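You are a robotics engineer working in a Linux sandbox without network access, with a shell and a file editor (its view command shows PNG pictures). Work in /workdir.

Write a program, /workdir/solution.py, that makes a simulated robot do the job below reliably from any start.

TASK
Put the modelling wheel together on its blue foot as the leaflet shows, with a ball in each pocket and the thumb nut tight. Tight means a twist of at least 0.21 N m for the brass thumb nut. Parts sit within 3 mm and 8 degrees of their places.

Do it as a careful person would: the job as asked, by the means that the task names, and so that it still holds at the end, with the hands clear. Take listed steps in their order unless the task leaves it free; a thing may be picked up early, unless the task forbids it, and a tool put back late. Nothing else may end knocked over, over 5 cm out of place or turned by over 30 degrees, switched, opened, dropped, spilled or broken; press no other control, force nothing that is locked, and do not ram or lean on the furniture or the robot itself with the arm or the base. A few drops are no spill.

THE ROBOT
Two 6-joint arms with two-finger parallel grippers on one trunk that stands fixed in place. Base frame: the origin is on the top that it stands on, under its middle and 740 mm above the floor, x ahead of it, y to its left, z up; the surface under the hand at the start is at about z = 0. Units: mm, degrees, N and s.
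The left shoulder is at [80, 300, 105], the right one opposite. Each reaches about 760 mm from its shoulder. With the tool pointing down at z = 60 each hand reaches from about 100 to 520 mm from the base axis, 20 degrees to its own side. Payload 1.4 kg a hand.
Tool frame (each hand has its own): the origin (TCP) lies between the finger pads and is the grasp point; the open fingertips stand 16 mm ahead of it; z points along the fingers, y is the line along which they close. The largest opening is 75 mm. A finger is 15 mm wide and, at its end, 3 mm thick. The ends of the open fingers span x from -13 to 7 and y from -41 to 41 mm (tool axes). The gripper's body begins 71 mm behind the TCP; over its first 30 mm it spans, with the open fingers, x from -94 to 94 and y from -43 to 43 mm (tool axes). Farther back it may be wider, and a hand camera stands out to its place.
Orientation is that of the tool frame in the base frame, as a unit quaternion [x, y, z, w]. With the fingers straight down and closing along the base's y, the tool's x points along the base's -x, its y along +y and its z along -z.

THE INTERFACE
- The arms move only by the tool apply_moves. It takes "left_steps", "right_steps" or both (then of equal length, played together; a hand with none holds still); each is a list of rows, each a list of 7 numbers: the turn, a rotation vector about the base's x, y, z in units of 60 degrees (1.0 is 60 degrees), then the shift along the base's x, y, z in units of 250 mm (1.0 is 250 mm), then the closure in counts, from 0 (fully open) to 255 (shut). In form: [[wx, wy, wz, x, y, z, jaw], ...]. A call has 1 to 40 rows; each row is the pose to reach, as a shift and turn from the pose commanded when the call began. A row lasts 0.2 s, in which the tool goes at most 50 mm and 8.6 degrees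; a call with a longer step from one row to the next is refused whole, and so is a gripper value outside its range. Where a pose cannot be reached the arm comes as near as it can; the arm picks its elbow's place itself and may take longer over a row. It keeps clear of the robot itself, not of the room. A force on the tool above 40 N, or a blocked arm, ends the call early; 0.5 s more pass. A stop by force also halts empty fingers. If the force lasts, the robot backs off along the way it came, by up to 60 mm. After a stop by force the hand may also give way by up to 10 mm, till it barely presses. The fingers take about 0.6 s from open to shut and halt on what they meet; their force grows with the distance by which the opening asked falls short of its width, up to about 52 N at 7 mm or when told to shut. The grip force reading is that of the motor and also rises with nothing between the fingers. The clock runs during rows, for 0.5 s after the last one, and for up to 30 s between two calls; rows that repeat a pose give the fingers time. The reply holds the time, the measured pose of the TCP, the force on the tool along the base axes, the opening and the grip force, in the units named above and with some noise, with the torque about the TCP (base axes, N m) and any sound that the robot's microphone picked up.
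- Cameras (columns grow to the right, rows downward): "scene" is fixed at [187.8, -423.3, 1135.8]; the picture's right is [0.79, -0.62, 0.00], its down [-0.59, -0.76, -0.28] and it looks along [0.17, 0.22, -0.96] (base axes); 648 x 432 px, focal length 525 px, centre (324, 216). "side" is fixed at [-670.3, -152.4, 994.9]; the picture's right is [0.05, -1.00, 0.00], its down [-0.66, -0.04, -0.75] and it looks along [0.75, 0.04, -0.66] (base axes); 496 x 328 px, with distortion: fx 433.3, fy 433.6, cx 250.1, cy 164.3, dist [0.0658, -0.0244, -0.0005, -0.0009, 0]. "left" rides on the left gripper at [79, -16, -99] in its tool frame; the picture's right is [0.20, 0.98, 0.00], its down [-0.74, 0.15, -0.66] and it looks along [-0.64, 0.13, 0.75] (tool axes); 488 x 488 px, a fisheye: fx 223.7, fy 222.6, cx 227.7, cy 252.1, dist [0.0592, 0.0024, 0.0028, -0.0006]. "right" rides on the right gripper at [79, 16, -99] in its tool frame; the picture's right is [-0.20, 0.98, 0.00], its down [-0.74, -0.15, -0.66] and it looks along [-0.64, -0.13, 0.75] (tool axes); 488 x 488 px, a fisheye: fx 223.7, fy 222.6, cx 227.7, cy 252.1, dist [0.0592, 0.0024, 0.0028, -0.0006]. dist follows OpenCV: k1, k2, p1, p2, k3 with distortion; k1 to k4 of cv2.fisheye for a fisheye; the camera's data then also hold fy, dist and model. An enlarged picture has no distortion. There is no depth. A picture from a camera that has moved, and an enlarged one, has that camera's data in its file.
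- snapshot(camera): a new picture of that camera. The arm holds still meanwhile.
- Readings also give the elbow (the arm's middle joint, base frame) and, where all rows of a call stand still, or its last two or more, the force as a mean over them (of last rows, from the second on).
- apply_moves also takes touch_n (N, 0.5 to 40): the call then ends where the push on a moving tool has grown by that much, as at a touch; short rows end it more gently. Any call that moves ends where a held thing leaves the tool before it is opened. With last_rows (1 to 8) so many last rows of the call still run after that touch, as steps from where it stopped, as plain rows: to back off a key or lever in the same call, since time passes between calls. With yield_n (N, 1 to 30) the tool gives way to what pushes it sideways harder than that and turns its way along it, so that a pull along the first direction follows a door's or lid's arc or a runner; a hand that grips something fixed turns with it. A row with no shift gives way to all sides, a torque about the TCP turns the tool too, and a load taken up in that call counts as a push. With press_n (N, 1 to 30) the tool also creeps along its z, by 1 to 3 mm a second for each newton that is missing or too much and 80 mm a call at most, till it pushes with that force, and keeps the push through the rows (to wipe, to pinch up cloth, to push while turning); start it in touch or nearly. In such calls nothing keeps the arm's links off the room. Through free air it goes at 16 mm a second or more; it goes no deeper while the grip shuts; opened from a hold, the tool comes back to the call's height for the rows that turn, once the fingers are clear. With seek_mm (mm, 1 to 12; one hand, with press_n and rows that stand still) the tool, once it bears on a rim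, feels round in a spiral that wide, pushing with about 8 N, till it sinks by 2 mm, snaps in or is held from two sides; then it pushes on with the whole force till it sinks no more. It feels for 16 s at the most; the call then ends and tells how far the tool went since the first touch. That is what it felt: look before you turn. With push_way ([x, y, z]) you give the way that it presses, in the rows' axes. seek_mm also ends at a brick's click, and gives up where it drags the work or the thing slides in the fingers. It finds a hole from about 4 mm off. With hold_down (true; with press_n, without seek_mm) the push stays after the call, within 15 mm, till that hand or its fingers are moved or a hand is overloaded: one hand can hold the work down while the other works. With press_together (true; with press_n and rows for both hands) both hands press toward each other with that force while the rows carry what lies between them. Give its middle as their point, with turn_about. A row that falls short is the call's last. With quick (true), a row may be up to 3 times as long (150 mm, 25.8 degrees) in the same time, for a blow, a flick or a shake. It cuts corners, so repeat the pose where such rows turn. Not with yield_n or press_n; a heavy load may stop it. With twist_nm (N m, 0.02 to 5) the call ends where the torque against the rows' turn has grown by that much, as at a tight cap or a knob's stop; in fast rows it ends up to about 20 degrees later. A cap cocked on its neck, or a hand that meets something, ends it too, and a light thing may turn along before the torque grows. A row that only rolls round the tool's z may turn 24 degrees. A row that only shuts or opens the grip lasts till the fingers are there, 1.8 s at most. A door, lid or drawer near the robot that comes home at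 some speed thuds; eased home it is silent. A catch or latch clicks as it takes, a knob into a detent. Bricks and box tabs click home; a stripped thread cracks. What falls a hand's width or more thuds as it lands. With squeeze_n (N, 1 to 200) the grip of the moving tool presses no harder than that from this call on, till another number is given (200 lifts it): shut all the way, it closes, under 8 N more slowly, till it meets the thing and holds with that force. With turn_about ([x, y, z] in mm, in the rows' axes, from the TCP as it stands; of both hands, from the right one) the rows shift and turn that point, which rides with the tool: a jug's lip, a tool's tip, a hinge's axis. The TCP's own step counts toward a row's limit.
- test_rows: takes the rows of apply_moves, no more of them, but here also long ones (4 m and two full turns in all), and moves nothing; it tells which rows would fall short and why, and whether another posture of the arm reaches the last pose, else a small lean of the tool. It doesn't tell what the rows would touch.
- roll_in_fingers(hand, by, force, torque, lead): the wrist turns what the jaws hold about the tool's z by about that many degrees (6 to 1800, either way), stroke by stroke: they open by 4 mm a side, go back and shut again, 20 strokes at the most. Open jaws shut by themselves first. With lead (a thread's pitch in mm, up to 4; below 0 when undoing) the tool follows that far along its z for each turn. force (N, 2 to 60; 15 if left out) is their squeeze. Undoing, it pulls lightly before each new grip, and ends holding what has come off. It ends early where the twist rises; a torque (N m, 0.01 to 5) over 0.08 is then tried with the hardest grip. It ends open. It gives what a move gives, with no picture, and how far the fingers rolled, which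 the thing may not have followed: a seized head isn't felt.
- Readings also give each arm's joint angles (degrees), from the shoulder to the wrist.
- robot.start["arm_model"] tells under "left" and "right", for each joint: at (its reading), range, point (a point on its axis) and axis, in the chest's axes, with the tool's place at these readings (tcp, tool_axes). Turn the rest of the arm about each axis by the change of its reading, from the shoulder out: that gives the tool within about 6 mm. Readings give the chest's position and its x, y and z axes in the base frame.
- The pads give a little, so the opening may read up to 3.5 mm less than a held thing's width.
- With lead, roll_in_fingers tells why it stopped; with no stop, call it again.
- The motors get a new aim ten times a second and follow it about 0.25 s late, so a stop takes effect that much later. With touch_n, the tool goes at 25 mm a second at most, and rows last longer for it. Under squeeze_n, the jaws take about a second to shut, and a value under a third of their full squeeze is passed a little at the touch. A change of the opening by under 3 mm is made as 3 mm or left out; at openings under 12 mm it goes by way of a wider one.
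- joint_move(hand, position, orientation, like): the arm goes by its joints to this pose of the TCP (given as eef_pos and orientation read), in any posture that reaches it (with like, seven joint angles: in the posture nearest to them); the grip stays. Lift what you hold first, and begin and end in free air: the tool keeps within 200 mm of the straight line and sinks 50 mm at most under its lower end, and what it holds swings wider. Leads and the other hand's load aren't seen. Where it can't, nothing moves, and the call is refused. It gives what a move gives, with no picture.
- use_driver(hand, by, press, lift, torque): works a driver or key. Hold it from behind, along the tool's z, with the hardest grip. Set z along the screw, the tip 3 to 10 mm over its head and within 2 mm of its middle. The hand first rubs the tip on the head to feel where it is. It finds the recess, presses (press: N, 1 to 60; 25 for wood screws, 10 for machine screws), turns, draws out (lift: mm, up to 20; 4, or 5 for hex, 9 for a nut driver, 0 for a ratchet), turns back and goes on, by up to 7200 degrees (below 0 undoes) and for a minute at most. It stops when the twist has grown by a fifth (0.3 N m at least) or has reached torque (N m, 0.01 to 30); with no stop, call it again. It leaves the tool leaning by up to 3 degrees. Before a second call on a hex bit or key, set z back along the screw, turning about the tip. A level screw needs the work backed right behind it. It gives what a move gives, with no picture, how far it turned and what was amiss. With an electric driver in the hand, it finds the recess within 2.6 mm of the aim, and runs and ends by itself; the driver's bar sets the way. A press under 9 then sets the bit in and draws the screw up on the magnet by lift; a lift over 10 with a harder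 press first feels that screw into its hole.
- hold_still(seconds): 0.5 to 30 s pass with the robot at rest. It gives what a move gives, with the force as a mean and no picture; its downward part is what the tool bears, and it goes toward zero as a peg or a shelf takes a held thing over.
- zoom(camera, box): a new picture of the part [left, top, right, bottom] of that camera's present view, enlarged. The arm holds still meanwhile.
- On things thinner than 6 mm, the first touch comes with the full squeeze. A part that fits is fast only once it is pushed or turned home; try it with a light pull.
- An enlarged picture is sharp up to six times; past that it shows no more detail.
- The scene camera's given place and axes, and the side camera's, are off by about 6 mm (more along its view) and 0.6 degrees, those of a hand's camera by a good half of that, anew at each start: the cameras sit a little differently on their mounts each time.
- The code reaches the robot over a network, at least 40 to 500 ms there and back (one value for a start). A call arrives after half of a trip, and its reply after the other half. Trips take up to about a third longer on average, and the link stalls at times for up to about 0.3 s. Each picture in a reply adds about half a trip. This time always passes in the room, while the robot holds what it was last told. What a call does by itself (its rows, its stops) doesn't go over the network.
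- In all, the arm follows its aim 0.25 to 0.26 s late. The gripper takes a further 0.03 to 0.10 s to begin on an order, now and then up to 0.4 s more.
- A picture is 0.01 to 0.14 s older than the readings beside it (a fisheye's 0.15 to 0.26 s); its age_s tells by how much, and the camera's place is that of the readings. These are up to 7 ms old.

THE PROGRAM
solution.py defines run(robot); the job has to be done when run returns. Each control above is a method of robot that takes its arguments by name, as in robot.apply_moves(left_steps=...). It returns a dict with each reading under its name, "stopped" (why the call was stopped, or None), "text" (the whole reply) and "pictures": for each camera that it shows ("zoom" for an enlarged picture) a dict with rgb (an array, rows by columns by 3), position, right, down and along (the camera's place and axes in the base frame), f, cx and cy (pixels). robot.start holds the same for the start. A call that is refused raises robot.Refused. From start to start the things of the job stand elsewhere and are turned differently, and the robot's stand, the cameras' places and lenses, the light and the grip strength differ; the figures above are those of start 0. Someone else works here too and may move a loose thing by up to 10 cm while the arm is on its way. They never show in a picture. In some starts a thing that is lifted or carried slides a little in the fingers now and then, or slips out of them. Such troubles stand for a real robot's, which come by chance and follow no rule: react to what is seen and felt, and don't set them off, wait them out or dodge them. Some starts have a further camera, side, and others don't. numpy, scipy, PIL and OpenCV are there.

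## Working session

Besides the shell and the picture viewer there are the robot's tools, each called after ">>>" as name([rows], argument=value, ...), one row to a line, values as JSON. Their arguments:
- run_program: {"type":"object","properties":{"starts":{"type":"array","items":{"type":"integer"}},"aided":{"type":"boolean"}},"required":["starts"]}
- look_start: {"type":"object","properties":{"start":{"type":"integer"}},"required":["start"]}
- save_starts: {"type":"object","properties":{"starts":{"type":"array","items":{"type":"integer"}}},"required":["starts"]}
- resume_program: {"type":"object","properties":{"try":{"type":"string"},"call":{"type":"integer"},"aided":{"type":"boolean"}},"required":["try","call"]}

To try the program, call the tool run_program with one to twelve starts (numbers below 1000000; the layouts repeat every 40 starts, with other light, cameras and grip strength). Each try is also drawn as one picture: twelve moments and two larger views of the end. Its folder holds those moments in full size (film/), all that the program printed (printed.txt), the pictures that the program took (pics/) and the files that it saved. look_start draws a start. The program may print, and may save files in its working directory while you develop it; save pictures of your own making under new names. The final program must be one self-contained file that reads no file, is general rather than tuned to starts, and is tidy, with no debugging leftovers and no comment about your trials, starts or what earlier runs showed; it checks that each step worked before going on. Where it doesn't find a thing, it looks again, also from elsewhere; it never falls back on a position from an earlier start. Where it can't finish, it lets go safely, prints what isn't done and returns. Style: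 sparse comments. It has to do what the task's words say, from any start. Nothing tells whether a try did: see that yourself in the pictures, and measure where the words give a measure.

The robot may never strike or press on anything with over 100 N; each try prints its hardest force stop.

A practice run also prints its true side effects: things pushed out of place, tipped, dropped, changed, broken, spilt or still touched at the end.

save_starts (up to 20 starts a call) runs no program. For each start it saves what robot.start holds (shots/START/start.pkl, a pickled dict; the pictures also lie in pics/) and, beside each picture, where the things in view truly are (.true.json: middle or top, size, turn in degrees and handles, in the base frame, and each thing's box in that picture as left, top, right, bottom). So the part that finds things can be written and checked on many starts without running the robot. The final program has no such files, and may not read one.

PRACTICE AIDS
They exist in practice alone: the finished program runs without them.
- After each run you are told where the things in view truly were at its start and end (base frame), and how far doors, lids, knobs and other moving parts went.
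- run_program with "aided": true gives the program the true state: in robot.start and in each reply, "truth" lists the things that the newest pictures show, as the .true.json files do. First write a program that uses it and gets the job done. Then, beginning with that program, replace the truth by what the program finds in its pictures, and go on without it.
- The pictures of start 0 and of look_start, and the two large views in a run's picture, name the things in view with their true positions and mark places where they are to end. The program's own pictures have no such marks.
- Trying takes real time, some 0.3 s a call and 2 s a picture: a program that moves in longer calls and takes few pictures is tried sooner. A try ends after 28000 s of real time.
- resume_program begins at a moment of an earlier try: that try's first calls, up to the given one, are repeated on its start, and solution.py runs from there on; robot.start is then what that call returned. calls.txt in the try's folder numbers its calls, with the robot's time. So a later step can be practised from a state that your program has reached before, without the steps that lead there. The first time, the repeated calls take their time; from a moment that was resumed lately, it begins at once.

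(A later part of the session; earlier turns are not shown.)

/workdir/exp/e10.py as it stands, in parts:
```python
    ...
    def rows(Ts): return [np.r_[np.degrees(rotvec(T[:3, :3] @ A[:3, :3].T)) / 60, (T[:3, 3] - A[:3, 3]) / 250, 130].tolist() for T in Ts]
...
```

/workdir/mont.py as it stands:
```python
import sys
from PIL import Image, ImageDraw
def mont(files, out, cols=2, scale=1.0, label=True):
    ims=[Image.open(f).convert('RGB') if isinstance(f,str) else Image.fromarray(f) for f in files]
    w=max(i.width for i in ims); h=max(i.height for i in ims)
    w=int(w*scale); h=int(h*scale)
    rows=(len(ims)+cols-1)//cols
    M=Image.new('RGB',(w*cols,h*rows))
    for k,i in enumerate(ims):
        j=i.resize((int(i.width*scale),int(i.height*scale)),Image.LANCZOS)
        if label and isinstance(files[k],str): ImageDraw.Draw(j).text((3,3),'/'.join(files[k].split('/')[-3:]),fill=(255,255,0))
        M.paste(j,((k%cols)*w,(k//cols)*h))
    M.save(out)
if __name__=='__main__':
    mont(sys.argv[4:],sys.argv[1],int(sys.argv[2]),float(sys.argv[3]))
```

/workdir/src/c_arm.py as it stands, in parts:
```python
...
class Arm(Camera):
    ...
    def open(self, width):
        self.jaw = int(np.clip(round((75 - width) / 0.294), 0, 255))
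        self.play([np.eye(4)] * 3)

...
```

```bash
cd /workdir && ls runs/034_start31/pics/*.png | xargs -n1 basename | tr '\n' ' '; echo; echo; ls runs/034_start36/pics/*.png | xargs -n1 basename | tr '\n' ' '; head -20 runs/034_start36/calls.txt
```

```text
000_left.png 000_right.png 000_scene.png 000_side.png 003_zoom.png 007_zoom.png 008_zoom.png 009_zoom.png 011_zoom.png 013_zoom.png 014_zoom.png 016_zoom.png 017_zoom.png 019_zoom.png 020_zoom.png 022_zoom.png 023_zoom.png 024_zoom.png 026_zoom.png 031_zoom.png 032_zoom.png 034_zoom.png 037_zoom.png 040_zoom.png 042_zoom.png 045_zoom.png 047_zoom.png 055_zoom.png 058_zoom.png 059_zoom.png 062_zoom.png 063_zoom.png 077_zoom.png 078_zoom.png 082_zoom.png 087_zoom.png 090_zoom.png 091_zoom.png 097_zoom.png 102_zoom.png 108_zoom.png 111_zoom.png 112_zoom.png 118_zoom.png 122_zoom.png 132_zoom.png 134_zoom.png 135_zoom.png 142_zoom.png 146_zoom.png 152_zoom.png 155_zoom.png 156_zoom.png 161_zoom.png 165_zoom.png 174_zoom.png 177_zoom.png 178_zoom.png 183_zoom.png 187_zoom.png 196_zoom.png 199_zoom.png 200_zoom.png 205_zoom.png 208_zoom.png 212_zoom.png 214_zoom.png 221_zoom.png 223_zoom.png 224_zoom.png 228_zoom.png 229_zoom.png 240_zoom.png 244_zoom.png 246_zoom.png 257_zoom.png 258_zoom.png 259_zoom.png 260_zoom.png 261_zoom.png 262_zoom.png 263_zoom.png 264_zoom.png 265_zoom.png 266_zoom.png 269_zoom.png 271_zoom.png 280_zoom.png 288_zoom.png 290_zoom.png 292_zoom.png 297_zoom.png 299_zoom.png 300_zoom.png 303_zoom.png 304_zoom.png 320_zoom.png 323_zoom.png 325_zoom.png 330_zoom.png 332_zoom.png 333_zoom.png 336_zoom.png 337_zoom.png 345_zoom.png 353_zoom.png 361_zoom.png 367_zoom.png 374_zoom.png 381_zoom.png 388_zoom.png 395_zoom.png 401_zoom.png 408_zoom.png 414_zoom.png 437_zoom.png 440_zoom.png 451_zoom.png 452_zoom.png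 453_zoom.png 454_zoom.png 455_zoom.png 458_zoom.png 467_zoom.png 470_zoom.png 472_zoom.png 481_zoom.png 483_zoom.png 484_zoom.png 487_zoom.png 499_zoom.png 

000_left.png 000_right.png 000_scene.png 000_side.png 004_zoom.png 008_zoom.png 009_zoom.png 011_zoom.png 012_zoom.png 014_zoom.png 015_zoom.png 017_zoom.png 018_zoom.png 020_zoom.png 021_zoom.png 023_zoom.png 024_zoom.png 026_zoom.png 027_zoom.png 028_zoom.png 029_zoom.png 031_zoom.png 032_zoom.png 033_zoom.png 035_zoom.png 036_zoom.png 037_zoom.png 038_zoom.png 040_zoom.png 041_zoom.png 043_zoom.png 044_zoom.png 045_zoom.png 049_zoom.png 050_zoom.png 053_zoom.png 055_zoom.png 058_zoom.png 060_zoom.png 064_zoom.png 065_zoom.png 066_zoom.png 068_zoom.png 069_zoom.png 071_zoom.png 072_zoom.png 073_zoom.png 074_zoom.png 075_zoom.png 077_zoom.png 078_zoom.png 079_zoom.png 081_zoom.png 082_zoom.png 083_zoom.png 085_zoom.png 088_zoom.png 092_zoom.png 093_zoom.png 095_zoom.png 098_zoom.png 100_zoom.png 102_zoom.png 105_zoom.png 107_zoom.png 117_zoom.png 118_zoom.png 120_zoom.png 121_zoom.png 122_zoom.png 123_zoom.png 124_zoom.png 125_zoom.png 126_zoom.png 127_zoom.png 128_zoom.png 129_zoom.png 133_zoom.png 135_zoom.png 137_zoom.png 142_zoom.png 144_zoom.png 145_zoom.png 148_zoom.png 149_zoom.png 162_zoom.png 163_zoom.png 166_zoom.png 174_zoom.png 176_zoom.png 177_zoom.png 182_zoom.png 186_zoom.png 191_zoom.png 193_zoom.png 194_zoom.png 200_zoom.png 203_zoom.png 209_zoom.png 212_zoom.png 213_zoom.png 218_zoom.png 222_zoom.png 230_zoom.png 232_zoom.png 233_zoom.png 240_zoom.png 243_zoom.png 250_zoom.png 252_zoom.png 253_zoom.png 258_zoom.png 262_zoom.png 271_zoom.png 273_zoom.png 274_zoom.png 280_zoom.png 283_zoom.png 286_zoom.png 288_zoom.png 294_zoom.png 297_zoom.png 298_zoom.png 301_zoom.png 302_zoom.png 311_zoom.png 315_zoom.png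 318_zoom.png 319_zoom.png 320_zoom.png 321_zoom.png 322_zoom.png 323_zoom.png 324_zoom.png 325_zoom.png 326_zoom.png 327_zoom.png 328_zoom.png 330_zoom.png 331_zoom.png 332_zoom.png 333_zoom.png 334_zoom.png 335_zoom.png 336_zoom.png 337_zoom.png 338_zoom.png 339_zoom.png 341_zoom.png 342_zoom.png 343_zoom.png 344_zoom.png 345_zoom.png 346_zoom.png 347_zoom.png 348_zoom.png 349_zoom.png 350_zoom.png 351_zoom.png 352_zoom.png 353_zoom.png 357_zoom.png 358_zoom.png 359_zoom.png 360_zoom.png 361_zoom.png 362_zoom.png 363_zoom.png 364_zoom.png 365_zoom.png 366_zoom.png 367_zoom.png 368_zoom.png 369_zoom.png 370_zoom.png 372_zoom.png 373_zoom.png 374_zoom.png 375_zoom.png 376_zoom.png 379_zoom.png 381_zoom.png 385_zoom.png 387_zoom.png 388_zoom.png 392_zoom.png 393_zoom.png 401_zoom.png 404_zoom.png 406_zoom.png 410_zoom.png 412_zoom.png 414_zoom.png 417_zoom.png 418_zoom.png 426_zoom.png 433_zoom.png 442_zoom.png 448_zoom.png 455_zoom.png 462_zoom.png 469_zoom.png 476_zoom.png 482_zoom.png 490_zoom.png 497_zoom.png 517_zoom.png 520_zoom.png 528_zoom.png 531_zoom.png 533_zoom.png 539_zoom.png 541_zoom.png 542_zoom.png 545_zoom.png 555_zoom.png 1 2.6 s apply_moves
2 5.4 s apply_moves
3 5.8 s zoom
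4 14.6 s apply_moves
5 18.6 s apply_moves
6 19.0 s zoom
7 20.0 s zoom
8 22.9 s zoom
9 32.1 s zoom
10 36.9 s zoom
11 41.2 s zoom
12 45.9 s zoom
13 50.3 s zoom
14 55.0 s zoom
15 59.6 s zoom
16 63.8 s zoom
17 64.8 s zoom
18 66.5 s zoom
19 68.0 s zoom
20 69.4 s zoom
```

```bash
cd /workdir && cat > exp/around.py <<'P'
import glob,sys,json
from PIL import Image, ImageDraw
# usage: around.py out size run:call:before:after ...
out,S=sys.argv[1],int(sys.argv[2]); rows=[]
for a in sys.argv[3:]:
    r,c,b,f=a.split(':'); r='runs/'+r; c,b,f=int(c),int(b),int(f)
    z=[int(l.split()[0]) for l in open(f'{r}/calls.txt') if l.split()[3]=='zoom']
    pics=sorted(glob.glob(f'{r}/pics/*_zoom.png'),key=lambda f:int(f.split('/')[-1].split('_')[0]))
    i=min(range(len(z)),key=lambda k:abs(z[k]-c))
    rows.append([(r[5:],z[k],pics[k]) for k in range(max(0,i-b),min(len(z),i+f+1))])
M=Image.new('RGB',(S*max(map(len,rows)),S*len(rows)))
for y,row in enumerate(rows):
    for x,(r,c,p) in enumerate(row):
        im=Image.open(p).convert('RGB'); im.thumbnail((S,S),Image.LANCZOS); ImageDraw.Draw(im).text((3,3),f'{r} c{c}',fill=(255,255,0)); M.paste(im,(x*S,y*S))
M.save(out)
P
python mont.py tmp/chk.png 4 0.7 runs/034_start31/pics/{205,208,221,224}_zoom.png runs/034_start36/pics/{401,404,414,520}_zoom.png
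```

```text
(no output)
```

View /workdir/tmp/chk.png

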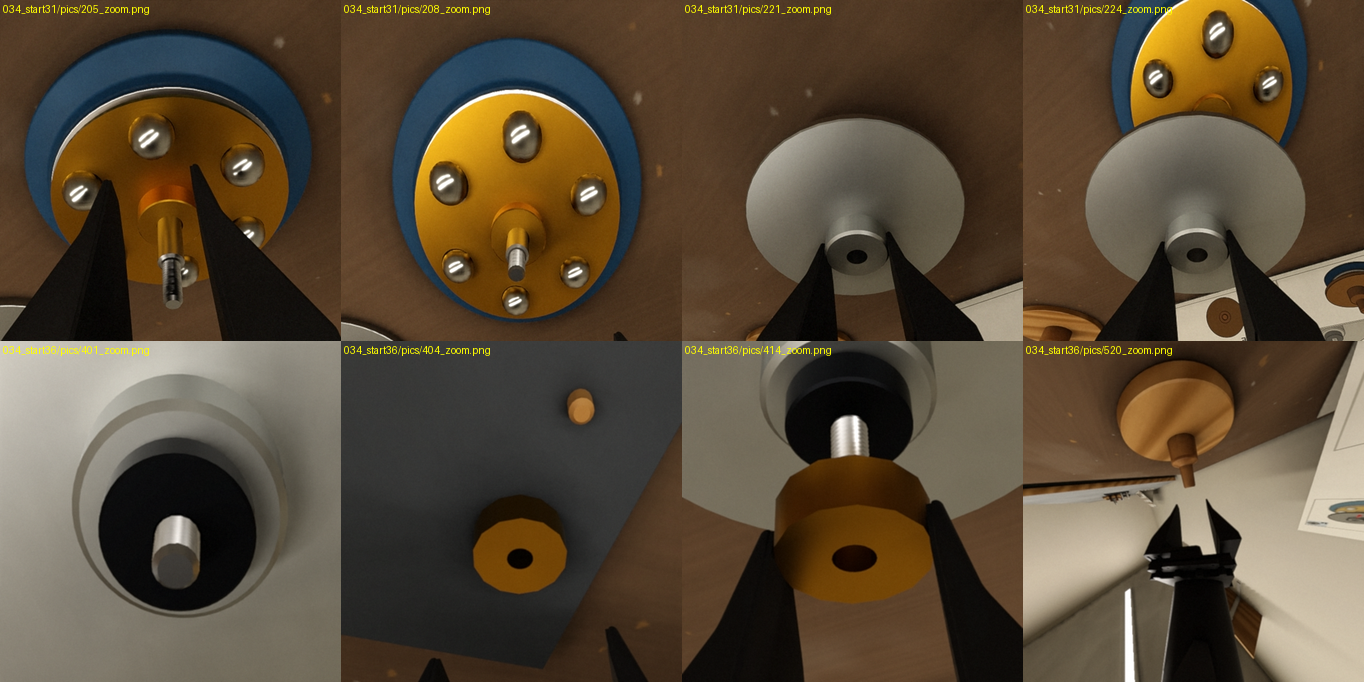

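```bash
cd /workdir; python exp/around.py tmp/chk.png 230 034_start31:222:3:2 034_start31:405:3:2 034_start33:46:3:2 034_start33:379:3:2 034_start34:222:3:2; python exp/around.py tmp/chk2.png 230 034_start35:203:3:2 034_start35:374:3:2 034_start36:91:3:2 034_start36:276:3:2 034_start38:161:3:2
for a in 31:222 31:405 33:46 33:379 34:222 35:203 35:374 36:91 36:276 38:161; do s=${a%:*}; c=${a#*:}; echo -n "$a  "; awk -v c=$c '$1>=c-16 && $1<=c {printf "%s%s ", $1, substr($4,1,1)}' runs/034_start$s/calls.txt; echo; done
```

```text
31:222  206a 207z 208a 209a 210z 211a 212z 213a 214a 215a 216a 217a 218a 219a 220a 221a 222z 
31:405  389a 390a 391a 392z 393a 394a 395z 396a 397a 398a 399a 400a 401a 402a 403a 404a 405z 
33:46  30a 31z 32a 33z 34a 35z 36a 37a 38a 39a 40a 41a 42a 43a 44a 45a 46z 
33:379  363a 364a 365a 366a 367a 368z 369a 370a 371z 372a 373a 374a 375a 376a 377a 378a 379z 
34:222  206a 207z 208z 209a 210a 211z 212z 213a 214a 215a 216a 217a 218a 219a 220z 221a 222z 
35:203  187a 188a 189a 190a 191a 192a 193a 194a 195a 196a 197z 198a 199a 200z 201a 202a 203z 
35:374  358a 359a 360a 361a 362a 363a 364a 365z 366a 367z 368a 369a 370a 371a 372a 373a 374z 
36:91  75a 76z 77a 78z 79a 80z 81a 82z 83a 84a 85a 86a 87a 88a 89a 90a 91z 
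36:276  260z 261z 262a 263a 264a 265a 266a 267a 268a 269a 270z 271a 272a 273z 274a 275a 276z 
38:161  145a 146a 147a 148a 149a 150a 151z 152a 153z 154z 155a 156a 157a 158a 159z 160a 161z 
```

View /workdir/tmp/chk.png

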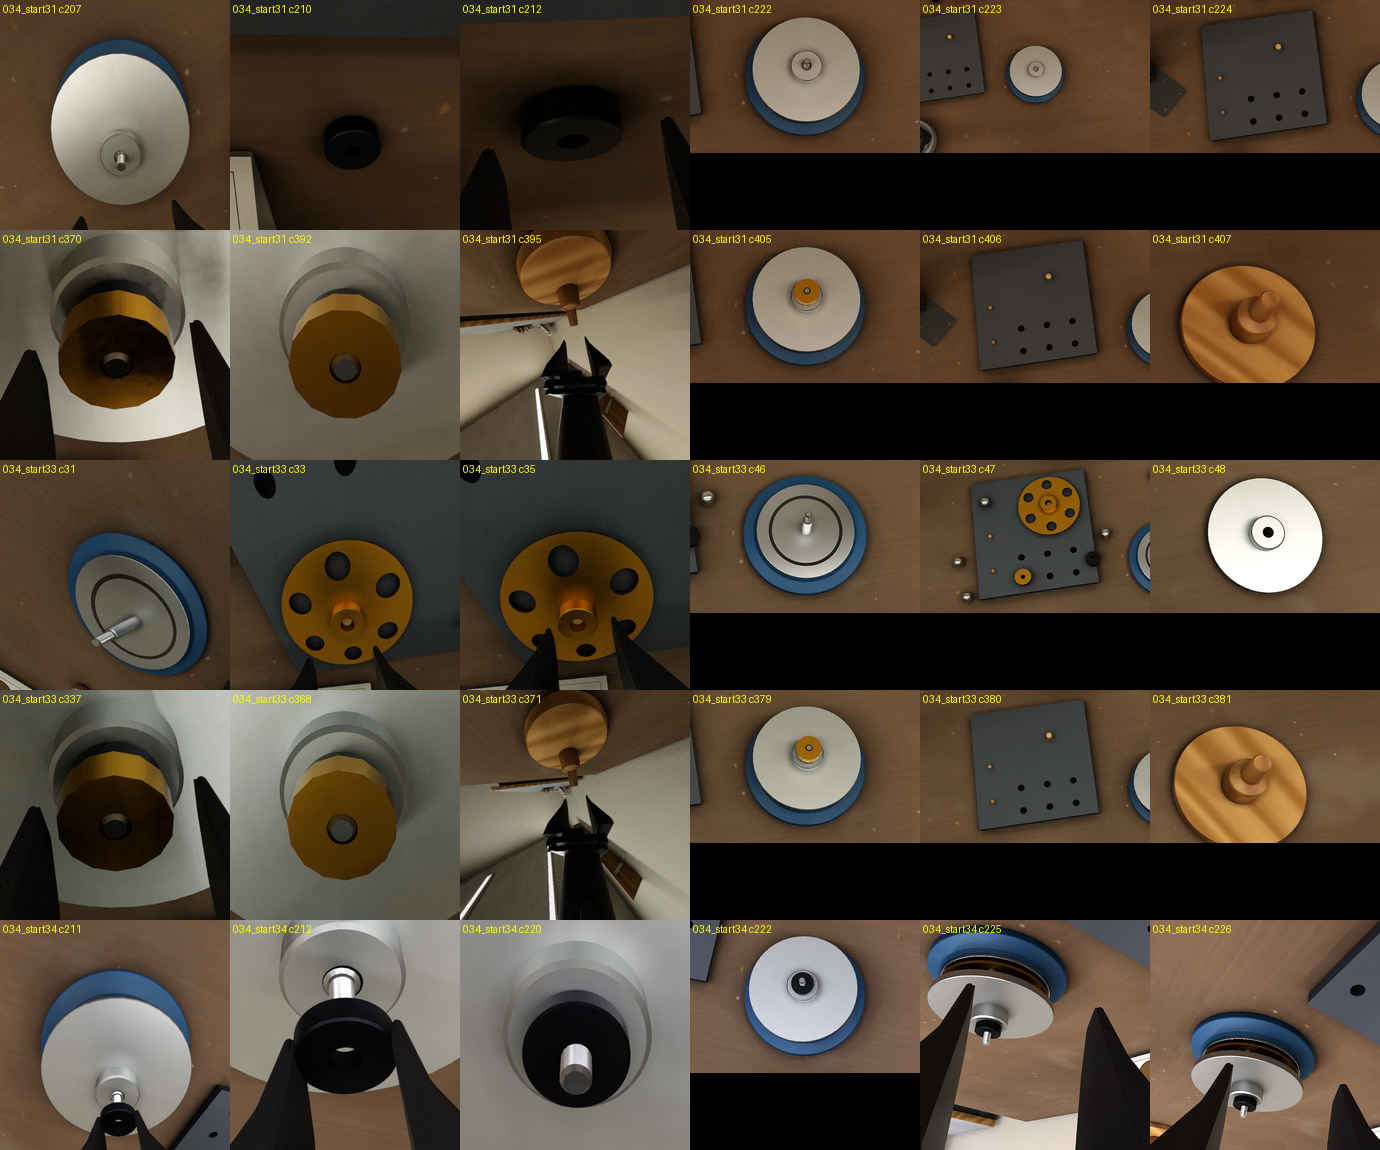

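View /workdir/tmp/chk2.png

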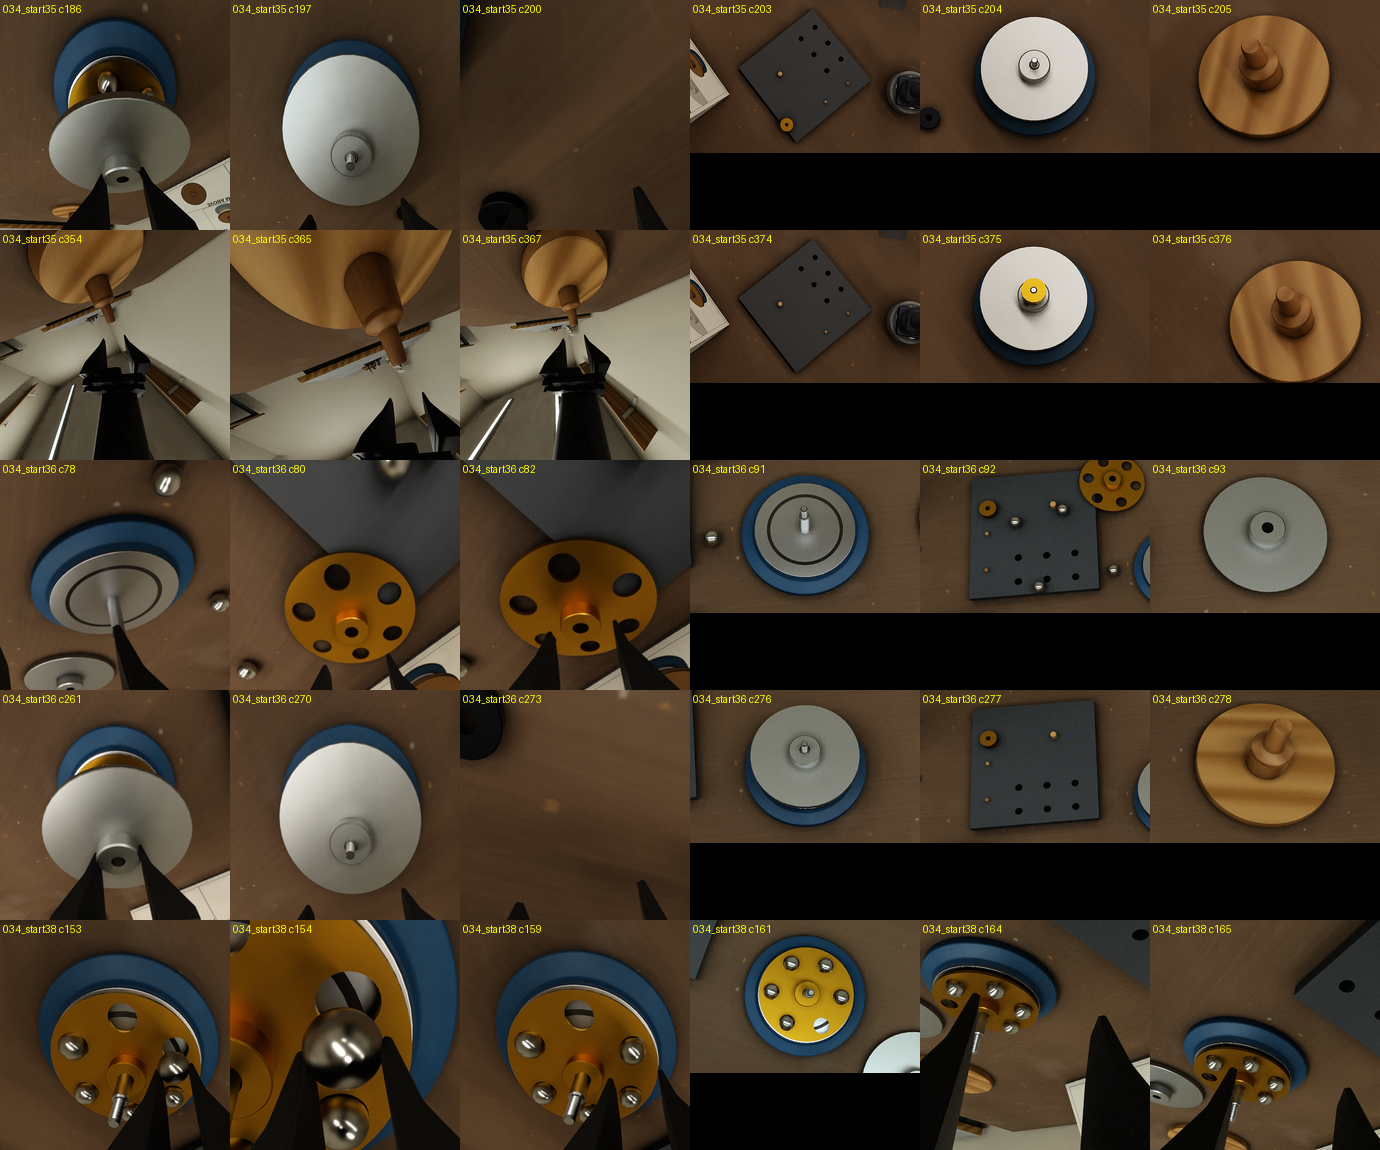

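```bash
cd /workdir
for a in 31:222 31:405 33:46 33:379 35:374 36:91; do s=${a%:*}; c=${a#*:}; echo -n "$a  "; awk -v c=$c '{if($1>=c-11 && $1<=c) printf "%s%s(%.1f) ", $1, substr($4,1,1), $2-p; p=$2}' runs/034_start$s/calls.txt; echo; done; grep -n "def shut" -A12 src/c_arm.py; grep -n "def follow" -A45 src/c_arm.py
```

```text
31:222  211a(1.9) 212z(0.1) 213a(3.3) 214a(1.2) 215a(1.1) 216a(1.0) 217a(1.1) 218a(1.6) 219a(1.3) 220a(2.2) 221a(8.7) 222z(0.2) 
31:405  394a(1.2) 395z(0.2) 396a(2.6) 397a(1.1) 398a(1.4) 399a(1.1) 400a(1.2) 401a(3.2) 402a(2.8) 403a(1.5) 404a(6.0) 405z(0.2) 
33:46  35z(0.0) 36a(1.2) 37a(1.4) 38a(0.9) 39a(1.0) 40a(1.0) 41a(1.4) 42a(1.3) 43a(1.2) 44a(2.2) 45a(5.9) 46z(0.2) 
33:379  368z(0.1) 369a(4.0) 370a(1.2) 371z(0.1) 372a(2.6) 373a(1.6) 374a(1.0) 375a(2.7) 376a(3.6) 377a(1.6) 378a(6.7) 379z(0.2) 
35:374  363a(1.2) 364a(2.0) 365z(0.1) 366a(2.3) 367z(0.1) 368a(2.6) 369a(1.4) 370a(2.8) 371a(3.1) 372a(1.6) 373a(6.5) 374z(0.2) 
36:91  80z(0.5) 81a(3.5) 82z(0.4) 83a(2.5) 84a(1.4) 85a(1.7) 86a(1.8) 87a(2.1) 88a(1.5) 89a(2.5) 90a(7.8) 91z(0.5) 
216:    def shut(self, squeeze=200):
217-        self.jaw = 255
218-        self.play([np.eye(4)] * 4, squeeze_n=squeeze)
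219-
220-    def find_fingers(self):
221-        """Learn from the fingertips' outline where the camera truly sits on the hand."""
222-        self.open(46)
223-        w, sigma = self.opening / 2 + 22, [4, 4, 4, 0.4, 0.4, 0.4]
224-        view = self.view(apply(self.tool, [[14, -w, 26], [14, w, 26], [-6, 0, -30]]))
225-        view.C = nominal = camera_mount(self.name)
226-        shape = finger_shape(self.opening, nominal[1, 3])
227-        rough = search(view, shape, [pose(nominal[:3, 2] * d) for d in range(-12, 13, 4)],
228-                       spread(13, 0.8) @ nominal[:3, :3].T, sigma, 6)
191:    def follow(self, poses, rest=1, **options):
192-        """Move through true tool poses."""
193-        poses = [self.tool, *poses] + [poses[-1]] * rest
194-        return self.play([fk(self.name, self.joints(T)) for T in poses], **options)
195-
196-    def line(self, goal, pace=12.0, **options):
197-        T = self.tool
198-        mm, degrees = apart(T, goal)
199-        n = 1 + int(max(mm / pace, degrees / 5))
200-        return self.follow([between(T, goal, (k + 1) / n) for k in range(n)], **options)
201-
202-    def shift(self, d, pace=12.0, **options):
203-        return self.line(shifted(self.tool, d), pace, **options)
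204-
205-    def settle(self, goal, within=0.5, tries=3):
206-        for _ in range(tries):
207-            off = (goal[:3, 3] - self.tool[:3, 3]) * [1, 1, 0.7]
208-            if norm(off) < within and apart(self.tool, goal)[1] < 0.7:
209-                return
210-            self.line(goal, 6)
211-
212-    def open(self, width):
213-        self.jaw = int(np.clip(round((75 - width) / 0.294), 0, 255))
214-        self.play([np.eye(4)] * 3)
215-
216-    def shut(self, squeeze=200):
217-        self.jaw = 255
218-        self.play([np.eye(4)] * 4, squeeze_n=squeeze)
219-
220-    def find_fingers(self):
221-        """Learn from the fingertips' outline where the camera truly sits on the hand."""
222-        self.open(46)
223-        w, sigma = self.opening / 2 + 22, [4, 4, 4, 0.4, 0.4, 0.4]
224-        view = self.view(apply(self.tool, [[14, -w, 26], [14, w, 26], [-6, 0, -30]]))
225-        view.C = nominal = camera_mount(self.name)
226-        shape = finger_shape(self.opening, nominal[1, 3])
227-        rough = search(view, shape, [pose(nominal[:3, 2] * d) for d in range(-12, 13, 4)],
228-                       spread(13, 0.8) @ nominal[:3, :3].T, sigma, 6)
229-        fits = [refine(view, shape, fit.T, sigma, pose(), 1.0, rising=True) for fit in rough]
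230-        fit = max(fits, key=lambda f: f.quality, default=None)
231-        if fit and fit.quality > 0.7:
232-            self.mount = inv(fit.T) @ nominal
233-            return True
234-        return False
235-
236-
```

```bash
cd /workdir && cmp solution.py tmp/solution_v2.py && cmp solution.py runs/034_start31/solution.py && grep -n "def play" -A32 src/c_arm.py; cat > solution.py <<'P'
def run(robot):
    s = robot.start
    print({k: v for k, v in s.items() if k == "stopped" or "opening" in k or k.endswith("_force") or "sound" in k})
    print([l[:200] for l in str(s.get("text")).splitlines() if not l.startswith(("left_", "right_", "chest", "clock"))][:6])
P
```

```text
178:    def play(self, poses, **options):
179-        """Send poses, as read, as rows relative to the first; tells whether a touch or twist ended the move."""
180-        for i in range(0, len(poses) - 1, 40):
181-            A = poses[i]
182-            rows = [np.r_[np.degrees(rotvec(T[:3, :3] @ A[:3, :3].T)) / 60, (T[:3, 3] - A[:3, 3]) / 250,
183-                          self.jaw].tolist() for T in poses[i + 1:i + 41]]
184-            stopped = self.link.call("apply_moves", **{self.name + "_steps": rows}, **options)["stopped"]
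185-            if stopped and ("left the tool" in stopped or not {"touch_n", "twist_nm"} & set(options)):
186-                raise Trouble(stopped)
187-            if stopped:
188-                return True
189-        return False
190-
191-    def follow(self, poses, rest=1, **options):
192-        """Move through true tool poses."""
193-        poses = [self.tool, *poses] + [poses[-1]] * rest
194-        return self.play([fk(self.name, self.joints(T)) for T in poses], **options)
195-
196-    def line(self, goal, pace=12.0, **options):
197-        T = self.tool
198-        mm, degrees = apart(T, goal)
199-        n = 1 + int(max(mm / pace, degrees / 5))
200-        return self.follow([between(T, goal, (k + 1) / n) for k in range(n)], **options)
201-
202-    def shift(self, d, pace=12.0, **options):
203-        return self.line(shifted(self.tool, d), pace, **options)
204-
205-    def settle(self, goal, within=0.5, tries=3):
206-        for _ in range(tries):
207-            off = (goal[:3, 3] - self.tool[:3, 3]) * [1, 1, 0.7]
208-            if norm(off) < within and apart(self.tool, goal)[1] < 0.7:
209-                return
210-            self.line(goal, 6)
```

>>> resume_program(try="034_start33", call=42)

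```text
start 33: the program ran to its end; ended at 100 s after 0 calls; force stops 0; side effects: none; picture: runs/035_start33/film.png
truly, at the start (base frame, mm): brass ball cage middle [339.0, 35.0, 24.0], turned -45.0 degrees; steel ball middle [106.0, 48.0, 10.0], turned 4.0 degrees; steel ball middle [519.0, -88.0, 10.0], turned -65.0 degrees; steel ball middle [269.0, 139.0, 24.0], turned 37.0 degrees; steel ball middle [361.0, -85.0, 10.0], turned 111.0 degrees; steel ball middle [148.0, 107.0, 10.0], turned -1.0 degrees; steel ball middle [200.0, -161.0, 10.0], turned -55.0 degrees; aluminium turning plate middle [375.0, -459.0, 12.0], turned 79.0 degrees; steel collar middle [304.0, -99.0, 19.0], turned -164.0 degrees; round plywood top middle [735.0, -451.0, 48.0], turned 78.0 degrees; brass thumb nut middle [197.0, -16.0, 20.0], turned 0.0 degrees; iron wheel foot middle [396.0, -212.0, 44.0], turned -45.0 degrees; bearing board middle [279.0, 28.0, 13.0], turned -45.0 degrees; leaflet middle [624.0, 40.0, 133.0], turned -48.0 degrees
truly, at the end (base frame, mm): brass ball cage middle [339.0, 36.0, 24.0], turned -45.0 degrees; steel ball middle [106.0, 48.0, 10.0], turned 4.0 degrees; steel ball middle [519.0, -88.0, 10.0], turned -65.0 degrees; steel ball middle [269.0, 139.0, 24.0], turned 37.0 degrees; steel ball middle [361.0, -85.0, 10.0], turned 111.0 degrees; steel ball middle [148.0, 107.0, 10.0], turned -1.0 degrees; steel ball middle [200.0, -161.0, 10.0], turned -55.0 degrees; aluminium turning plate middle [375.0, -459.0, 12.0], turned 79.0 degrees; steel collar middle [304.0, -99.0, 19.0], turned -164.0 degrees; round plywood top middle [735.0, -451.0, 48.0], turned 78.0 degrees; brass thumb nut middle [197.0, -16.0, 20.0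], turned 0.0 degrees; bearing board middle [279.0, 28.0, 13.0], turned -45.0 degrees; iron wheel foot middle [396.0, -212.0, 44.0], turned -45.0 degrees; leaflet middle [624.0, 40.0, 133.0], turned -48.0 degrees
{'stopped': 'stopped in row 5 (right hand): the held thing left the tool; the commanded pose is now the measured one', 'left_force': [0.0, 0.6, 0.6], 'left_opening': 75.0, 'left_gripper_force': 0.0, 'right_force': [-0.5, -1.1, -1.9], 'right_opening': 0.0, 'right_gripper_force': 40.6}
["right joints allow a turn about the tool's z of: [110.0, -120.0]", 'stopped in row 5 (right hand): the held thing left the tool; the commanded pose is now the measured one']
```

>>> resume_program(try="034_start36", call=87)

```text
start 36: the program ran to its end; ended at 244 s after 0 calls; force stops 0; side effects: none; picture: runs/036_start36/film.png
truly, at the start (base frame, mm): brass ball cage middle [409.0, 24.0, 15.0], turned 41.0 degrees; steel ball middle [235.0, 98.0, 24.0], turned 112.0 degrees; steel ball middle [190.0, -147.0, 10.0], turned 87.0 degrees; steel ball middle [456.0, -95.0, 10.0], turned 55.0 degrees; steel ball middle [282.0, -94.0, 10.0], turned -127.0 degrees; steel ball middle [174.0, -21.0, 24.0], turned -92.0 degrees; steel ball middle [307.0, 49.0, 24.0], turned 56.0 degrees; aluminium turning plate middle [510.0, -324.0, 12.0], turned 55.0 degrees; steel collar middle [114.0, -115.0, 5.0], turned -120.0 degrees; round plywood top middle [770.0, -295.0, 48.0], turned -51.0 degrees; brass thumb nut middle [222.0, 154.0, 20.0], turned 125.0 degrees; iron wheel foot middle [361.0, -177.0, 44.0], turned -45.0 degrees; bearing board middle [244.0, 64.0, 13.0], turned -45.0 degrees; leaflet middle [621.0, 90.0, 133.0], turned -45.0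 degrees
truly, at the end (base frame, mm): brass ball cage middle [410.0, 24.0, 15.0], turned 34.0 degrees; steel ball middle [235.0, 98.0, 24.0], turned 112.0 degrees; steel ball middle [190.0, -147.0, 10.0], turned 87.0 degrees; steel ball middle [456.0, -95.0, 10.0], turned 55.0 degrees; steel ball middle [282.0, -94.0, 10.0], turned -127.0 degrees; steel ball middle [174.0, -21.0, 24.0], turned -92.0 degrees; steel ball middle [307.0, 50.0, 24.0], turned 56.0 degrees; aluminium turning plate middle [510.0, -324.0, 12.0], turned 55.0 degrees; steel collar middle [114.0, -115.0, 5.0], turned -120.0 degrees; round plywood top middle [770.0, -295.0, 48.0], turned -51.0 degrees; brass thumb nut middle [222.0, 154.0, 20.0], turned 125.0 degrees; bearing board middle [244.0, 64.0, 13.0], turned -45.0 degrees; iron wheel foot middle [361.0, -177.0, 44.0], turned -45.0 degrees; leaflet middle [621.0, 90.0, 133.0], turned -45.0 degrees
{'stopped': 'stopped in row 5 (right hand): the held thing left the tool; the commanded pose is now the measured one', 'left_force': [0.3, 0.8, 0.2], 'left_opening': 74.9, 'left_gripper_force': 0.0, 'right_force': [-1.1, -1.1, -0.6], 'right_opening': 0.0, 'right_gripper_force': 43.8}
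["right joints allow a turn about the tool's z of: [90.0, -150.0]", 'stopped in row 5 (right hand): the held thing left the tool; the commanded pose is now the measured one']
```

>>> resume_program(try="034_start31", call=218)

```text
start 31: the program ran to its end; ended at 377 s after 0 calls; force stops 0; side effects: none; picture: runs/037_start31/film.png
truly, at the start (base frame, mm): brass ball cage middle [308.0, 55.0, 24.0], turned -48.0 degrees; steel ball middle [131.0, 119.0, 24.0], turned 102.0 degrees; steel ball middle [138.0, -35.0, 10.0], turned 62.0 degrees; steel ball middle [341.0, 150.0, 10.0], turned -180.0 degrees; steel ball middle [255.0, 200.0, 24.0], turned 26.0 degrees; steel ball middle [393.0, 3.0, 10.0], turned -141.0 degrees; steel ball middle [72.0, 72.0, 24.0], turned -12.0 degrees; aluminium turning plate middle [511.0, -249.0, 12.0], turned 144.0 degrees; steel collar middle [330.0, 225.0, 5.0], turned -27.0 degrees; round plywood top middle [796.0, -328.0, 48.0], turned 90.0 degrees; brass thumb nut middle [44.0, -157.0, 6.0], turned -140.0 degrees; iron wheel foot middle [325.0, -141.0, 44.0], turned -45.0 degrees; bearing board middle [209.0, 99.0, 13.0], turned -45.0 degrees; leaflet middle [582.0, 102.0, 133.0], turned -48.0 degrees
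truly, at the end (base frame, mm): brass ball cage middle [326.0, -141.0, 32.0], turned -76.0 degrees; steel ball middle [295.0, -110.0, 32.0], turned 87.0 degrees; steel ball middle [357.0, -172.0, 32.0], turned 126.0 degrees; steel ball middle [283.0, -152.0, 32.0], turned -43.0 degrees; steel ball middle [368.0, -130.0, 32.0], turned -157.0 degrees; steel ball middle [313.0, -184.0, 32.0], turned -109.0 degrees; aluminium turning plate middle [325.0, -142.0, 54.0], turned 158.0 degrees; steel collar middle [330.0, 225.0, 5.0], turned -27.0 degrees; round plywood top middle [796.0, -328.0, 48.0], turned 90.0 degrees; brass thumb nut middle [44.0, -157.0, 6.0], turned -140.0 degrees; bearing board middle [208.0, 99.0, 13.0], turned -45.0 degrees; leaflet middle [582.0, 102.0, 133.0], turned -48.0 degrees; iron wheel foot middle [325.0, -141.0, 44.0], turned -45.0 degrees
{'stopped': None, 'left_force': [0.2, 0.3, -0.1], 'left_opening': 75.1, 'left_gripper_force': 0.1, 'right_force': [-0.7, -1.6, 1.0], 'right_opening': 0.0, 'right_gripper_force': 40.1}
["right joints allow a turn about the tool's z of: [110.0, -120.0]"]
```

>>> resume_program(try="034_start33", call=376)

```text
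start 33: the program ran to its end; ended at 645 s after 0 calls; force stops 0; side effects: tt top is still touched; picture: runs/038_start33/film.png
truly, at the start (base frame, mm): brass ball cage middle [339.0, 35.0, 24.0], turned -45.0 degrees; steel ball middle [106.0, 48.0, 10.0], turned 4.0 degrees; steel ball middle [519.0, -88.0, 10.0], turned -65.0 degrees; steel ball middle [269.0, 139.0, 24.0], turned 37.0 degrees; steel ball middle [361.0, -85.0, 10.0], turned 111.0 degrees; steel ball middle [148.0, 107.0, 10.0], turned -1.0 degrees; steel ball middle [200.0, -161.0, 10.0], turned -55.0 degrees; aluminium turning plate middle [375.0, -459.0, 12.0], turned 79.0 degrees; steel collar middle [304.0, -99.0, 19.0], turned -164.0 degrees; round plywood top middle [735.0, -451.0, 48.0], turned 78.0 degrees; brass thumb nut middle [197.0, -16.0, 20.0], turned 0.0 degrees; iron wheel foot middle [396.0, -212.0, 44.0], turned -45.0 degrees; bearing board middle [279.0, 28.0, 13.0], turned -45.0 degrees; leaflet middle [624.0, 40.0, 133.0], turned -48.0 degrees
truly, at the end (base frame, mm): brass ball cage middle [396.0, -212.0, 32.0], turned -81.0 degrees; steel ball middle [369.0, -177.0, 32.0], turned -82.0 degrees; steel ball middle [412.0, -171.0, 32.0], turned -121.0 degrees; steel ball middle [380.0, -253.0, 32.0], turned -40.0 degrees; steel ball middle [440.0, -205.0, 32.0], turned 138.0 degrees; steel ball middle [352.0, -218.0, 32.0], turned -55.0 degrees; steel ball middle [423.0, -246.0, 32.0], turned -44.0 degrees; aluminium turning plate middle [396.0, -212.0, 54.0], turned 114.0 degrees; steel collar middle [396.0, -212.0, 70.0], turned 144.0 degrees; round plywood top middle [674.0, -435.0, 48.0], turned 98.0 degrees; brass thumb nut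 middle [396.0, -212.0, 81.0], turned -86.0 degrees; iron wheel foot middle [396.0, -212.0, 44.0], turned -45.0 degrees
{'stopped': None, 'left_force': [0.0, 0.6, 0.6], 'left_opening': 75.0, 'left_gripper_force': 0.0, 'right_force': [2.7, -0.1, -0.1], 'right_opening': 26.0, 'right_gripper_force': 15.7}
["right joints allow a turn about the tool's z of: [110.0, -120.0]"]
```

>>> resume_program(try="034_start33", call=377)

```text
start 33: the program ran to its end; ended at 648 s after 0 calls; force stops 0; side effects: tt top is still touched; picture: runs/039_start33/film.png
truly, at the start (base frame, mm): brass ball cage middle [339.0, 35.0, 24.0], turned -45.0 degrees; steel ball middle [106.0, 48.0, 10.0], turned 4.0 degrees; steel ball middle [519.0, -88.0, 10.0], turned -65.0 degrees; steel ball middle [269.0, 139.0, 24.0], turned 37.0 degrees; steel ball middle [361.0, -85.0, 10.0], turned 111.0 degrees; steel ball middle [148.0, 107.0, 10.0], turned -1.0 degrees; steel ball middle [200.0, -161.0, 10.0], turned -55.0 degrees; aluminium turning plate middle [375.0, -459.0, 12.0], turned 79.0 degrees; steel collar middle [304.0, -99.0, 19.0], turned -164.0 degrees; round plywood top middle [735.0, -451.0, 48.0], turned 78.0 degrees; brass thumb nut middle [197.0, -16.0, 20.0], turned 0.0 degrees; iron wheel foot middle [396.0, -212.0, 44.0], turned -45.0 degrees; bearing board middle [279.0, 28.0, 13.0], turned -45.0 degrees; leaflet middle [624.0, 40.0, 133.0], turned -48.0 degrees
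truly, at the end (base frame, mm): brass ball cage middle [396.0, -212.0, 32.0], turned -81.0 degrees; aluminium turning plate middle [396.0, -212.0, 54.0], turned 114.0 degrees; steel collar middle [396.0, -212.0, 70.0], turned 144.0 degrees; round plywood top middle [663.0, -433.0, 53.0], turned 97.0 degrees; brass thumb nut middle [396.0, -212.0, 81.0], turned -86.0 degrees; iron wheel foot middle [396.0, -212.0, 44.0], turned -45.0 degrees
{'stopped': None, 'left_force': [0.0, 0.6, 0.6], 'left_opening': 75.0, 'left_gripper_force': 0.0, 'right_force': [0.9, -0.3, -3.7], 'right_opening': 25.4, 'right_gripper_force': 15.7}
["right joints allow a turn about the tool's z of: [110.0, -120.0]"]
```

```bash
cd /workdir && grep -n "def joints" -A14 src/c_arm.py; grep -n "^def ik" -A28 src/*.py; grep -n "def call" -A14 src/*.py; grep -n "def park" -A16 src/*.py; grep -n "def plan_pinch" -A20 src/*.py
```

```text
138:    def joints(self, T):
139-        """The joint readings at which the tool truly has this pose; they may be out of range."""
140-        bent = ik(self.name, inv(self.base()) @ T @ inv(small(self.x[18:])))
141-        return bent - self.bend(bent - self.x[6:12])
142-
143-    def eye(self, q=None):
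144-        return self.frames(self.q if q is None else q)[-1] @ self.mount
145-
146-    def motions(self, q):
147-        F = self.frames(q)
148-        origins, axes = joint_axes(F)
149-        J = np.hstack([np.cross(origins, axes), axes]).T
150-        by_x = np.hstack([twists(pose(MOUNT[self.name])), J, J * gravity(self.name, q), twists(F[-1])])
151-        return by_x, J * np.radians([0.12, 0.08, 0.08, 0.12, 0.2, 0.2])
152-
src/a_base.py:112:def ik(hand, T):
src/a_base.py-113-    F = T @ inv(FLANGE)
src/a_base.py-114-    w = F[:3, 3] - MOUNT[hand]
src/a_base.py-115-    q1 = np.arctan2(w[1], w[0])
src/a_base.py-116-    R = rot([0, 0, -q1]) @ F[:3, :3]
src/a_base.py-117-    q5 = np.arcsin(np.clip(R[1, 2], -1, 1))
src/a_base.py-118-    q6 = -np.arctan2(R[1, 0], R[1, 1])
src/a_base.py-119-    lean = np.arctan2(R[0, 2], R[2, 2])
src/a_base.py-120-    x = np.hypot(w[0], w[1]) + 74 * np.sin(lean) - 20
src/a_base.py-121-    z = w[2] + 74 * np.cos(lean) - 105
src/a_base.py-122-    upper, fore, d = 264.0, np.hypot(245, 60), np.hypot(x, z)
src/a_base.py-123-    q2 = np.arctan2(x, z) - np.arccos(np.clip((upper ** 2 + d * d - fore ** 2) / (2 * upper * d), -1, 1))
src/a_base.py-124-    q3 = np.arccos(np.clip((d * d - upper ** 2 - fore ** 2) / (2 * upper * fore), -1, 1)) - np.arctan2(245, 60)
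src/a_base.py-125-    return np.array([q1, q2, q3, lean - q2 - q3, q5, q6])
src/a_base.py-126-
src/a_base.py-127-
src/a_base.py-128-def slack(q):
src/a_base.py-129-    """Degrees left to each joint's nearer limit."""
src/a_base.py-130-    return np.degrees(np.minimum(q - LIMITS[:, 0], LIMITS[:, 1] - q))
src/a_base.py-131-
src/a_base.py-132-
src/a_base.py-133-def tool_axes(heading, lean=0.0, roll=0.0):
src/a_base.py-134-    """Fingers down, leaning outward toward the heading, then rolled about themselves."""
src/a_base.py-135-    return turn("z", heading) @ turn("y", -lean) @ turn("z", roll) @ DOWNWARD
src/a_base.py-136-
src/a_base.py-137-
src/a_base.py-138-def bearing(hand, p):
src/a_base.py-139-    return float(np.degrees(np.arctan2(p[1] - MOUNT[hand][1], p[0] - MOUNT[hand][0])))
src/a_base.py-140-
src/c_arm.py:11:    def call(self, name, **arguments):
src/c_arm.py-12-        try:
src/c_arm.py-13-            reply = getattr(self.robot, name)(**arguments)
src/c_arm.py-14-        except self.robot.Refused as refusal:
src/c_arm.py-15-            raise Trouble(f"{name} was refused: {refusal}") from None
src/c_arm.py-16-        self.last.update(reply)
src/c_arm.py-17-        return reply
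src/c_arm.py-18-
src/c_arm.py-19-
src/c_arm.py-20-def twists(T):
src/c_arm.py-21-    """Columns: unit motions along and about a frame's axes, as shift at the origin and turn."""
src/c_arm.py-22-    R = T[:3, :3]
src/c_arm.py-23-    return np.block([[R, np.cross(T[:3, 3], R.T).T], [np.zeros((3, 3)), R]])
src/c_arm.py-24-
src/c_arm.py-25-
src/e_rig.py:133:    def park(self, arm):
src/e_rig.py-134-        """Draw an arm in and turn it away from the bench, to where it hides least from the scene camera."""
src/e_rig.py-135-        eye, bench = self.cameras[0].eye()[:3, 3], BENCH + spread(340, 40)
src/e_rig.py-136-        rays = bench + np.linspace(0, 0.6, 16)[:, None, None] * (eye - bench)
src/e_rig.py-137-
src/e_rig.py-138-        def cost(heading):
src/e_rig.py-139-            q = folded(arm, heading)
src/e_rig.py-140-            hidden = np.mean(capsule_room(rays, 10, arm.capsules(arm.frames(q))).min(0) < 0)
src/e_rig.py-141-            tight = max(CLEAR - self.room(arm, [q], 75, arm.load()).min(), 0)
src/e_rig.py-142-            return hidden + tight - min(abs(heading - bearing(arm.name, BENCH)), 110) / 600
src/e_rig.py-143-
src/e_rig.py-144-        q = folded(arm, min(range(-120, 121, 20), key=cost))
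src/e_rig.py-145-        if np.abs(q - arm.q).max() > 0.1:
src/e_rig.py-146-            self.go(arm, q)
src/e_rig.py-147-
src/e_rig.py-148-    def note(self, camera, view, thing, fit):
src/e_rig.py-149-        """Take a fit into the calibration; gives the thing's pose as this picture has it."""
src/f_plan.py:174:    def plan_pinch(self, top):
src/f_plan.py-175-        """A nearly level pinch on the top's knob; a slight roll keeps the hand's camera off the table."""
src/f_plan.py-176-        arm = min(self.arms, key=lambda arm: norm(MOUNT[arm.name] - top.p))
src/f_plan.py-177-        choices = []
src/f_plan.py-178-        for lean, roll, short in itertools.product(range(66, 91, 3), range(-30, 31, 10), (0, 3, 6)):
src/f_plan.py-179-            R = tool_axes(bearing(arm.name, top.p), lean, roll)
src/f_plan.py-180-            T = pose(top.p + 78 * UP - R @ (PAD + short * UP), R)
src/f_plan.py-181-            choices.append(Choice(abs(roll) / 20 + short / 2, arm, T, 50))
src/f_plan.py-182-        return self.cheapest(choices, 8)
```

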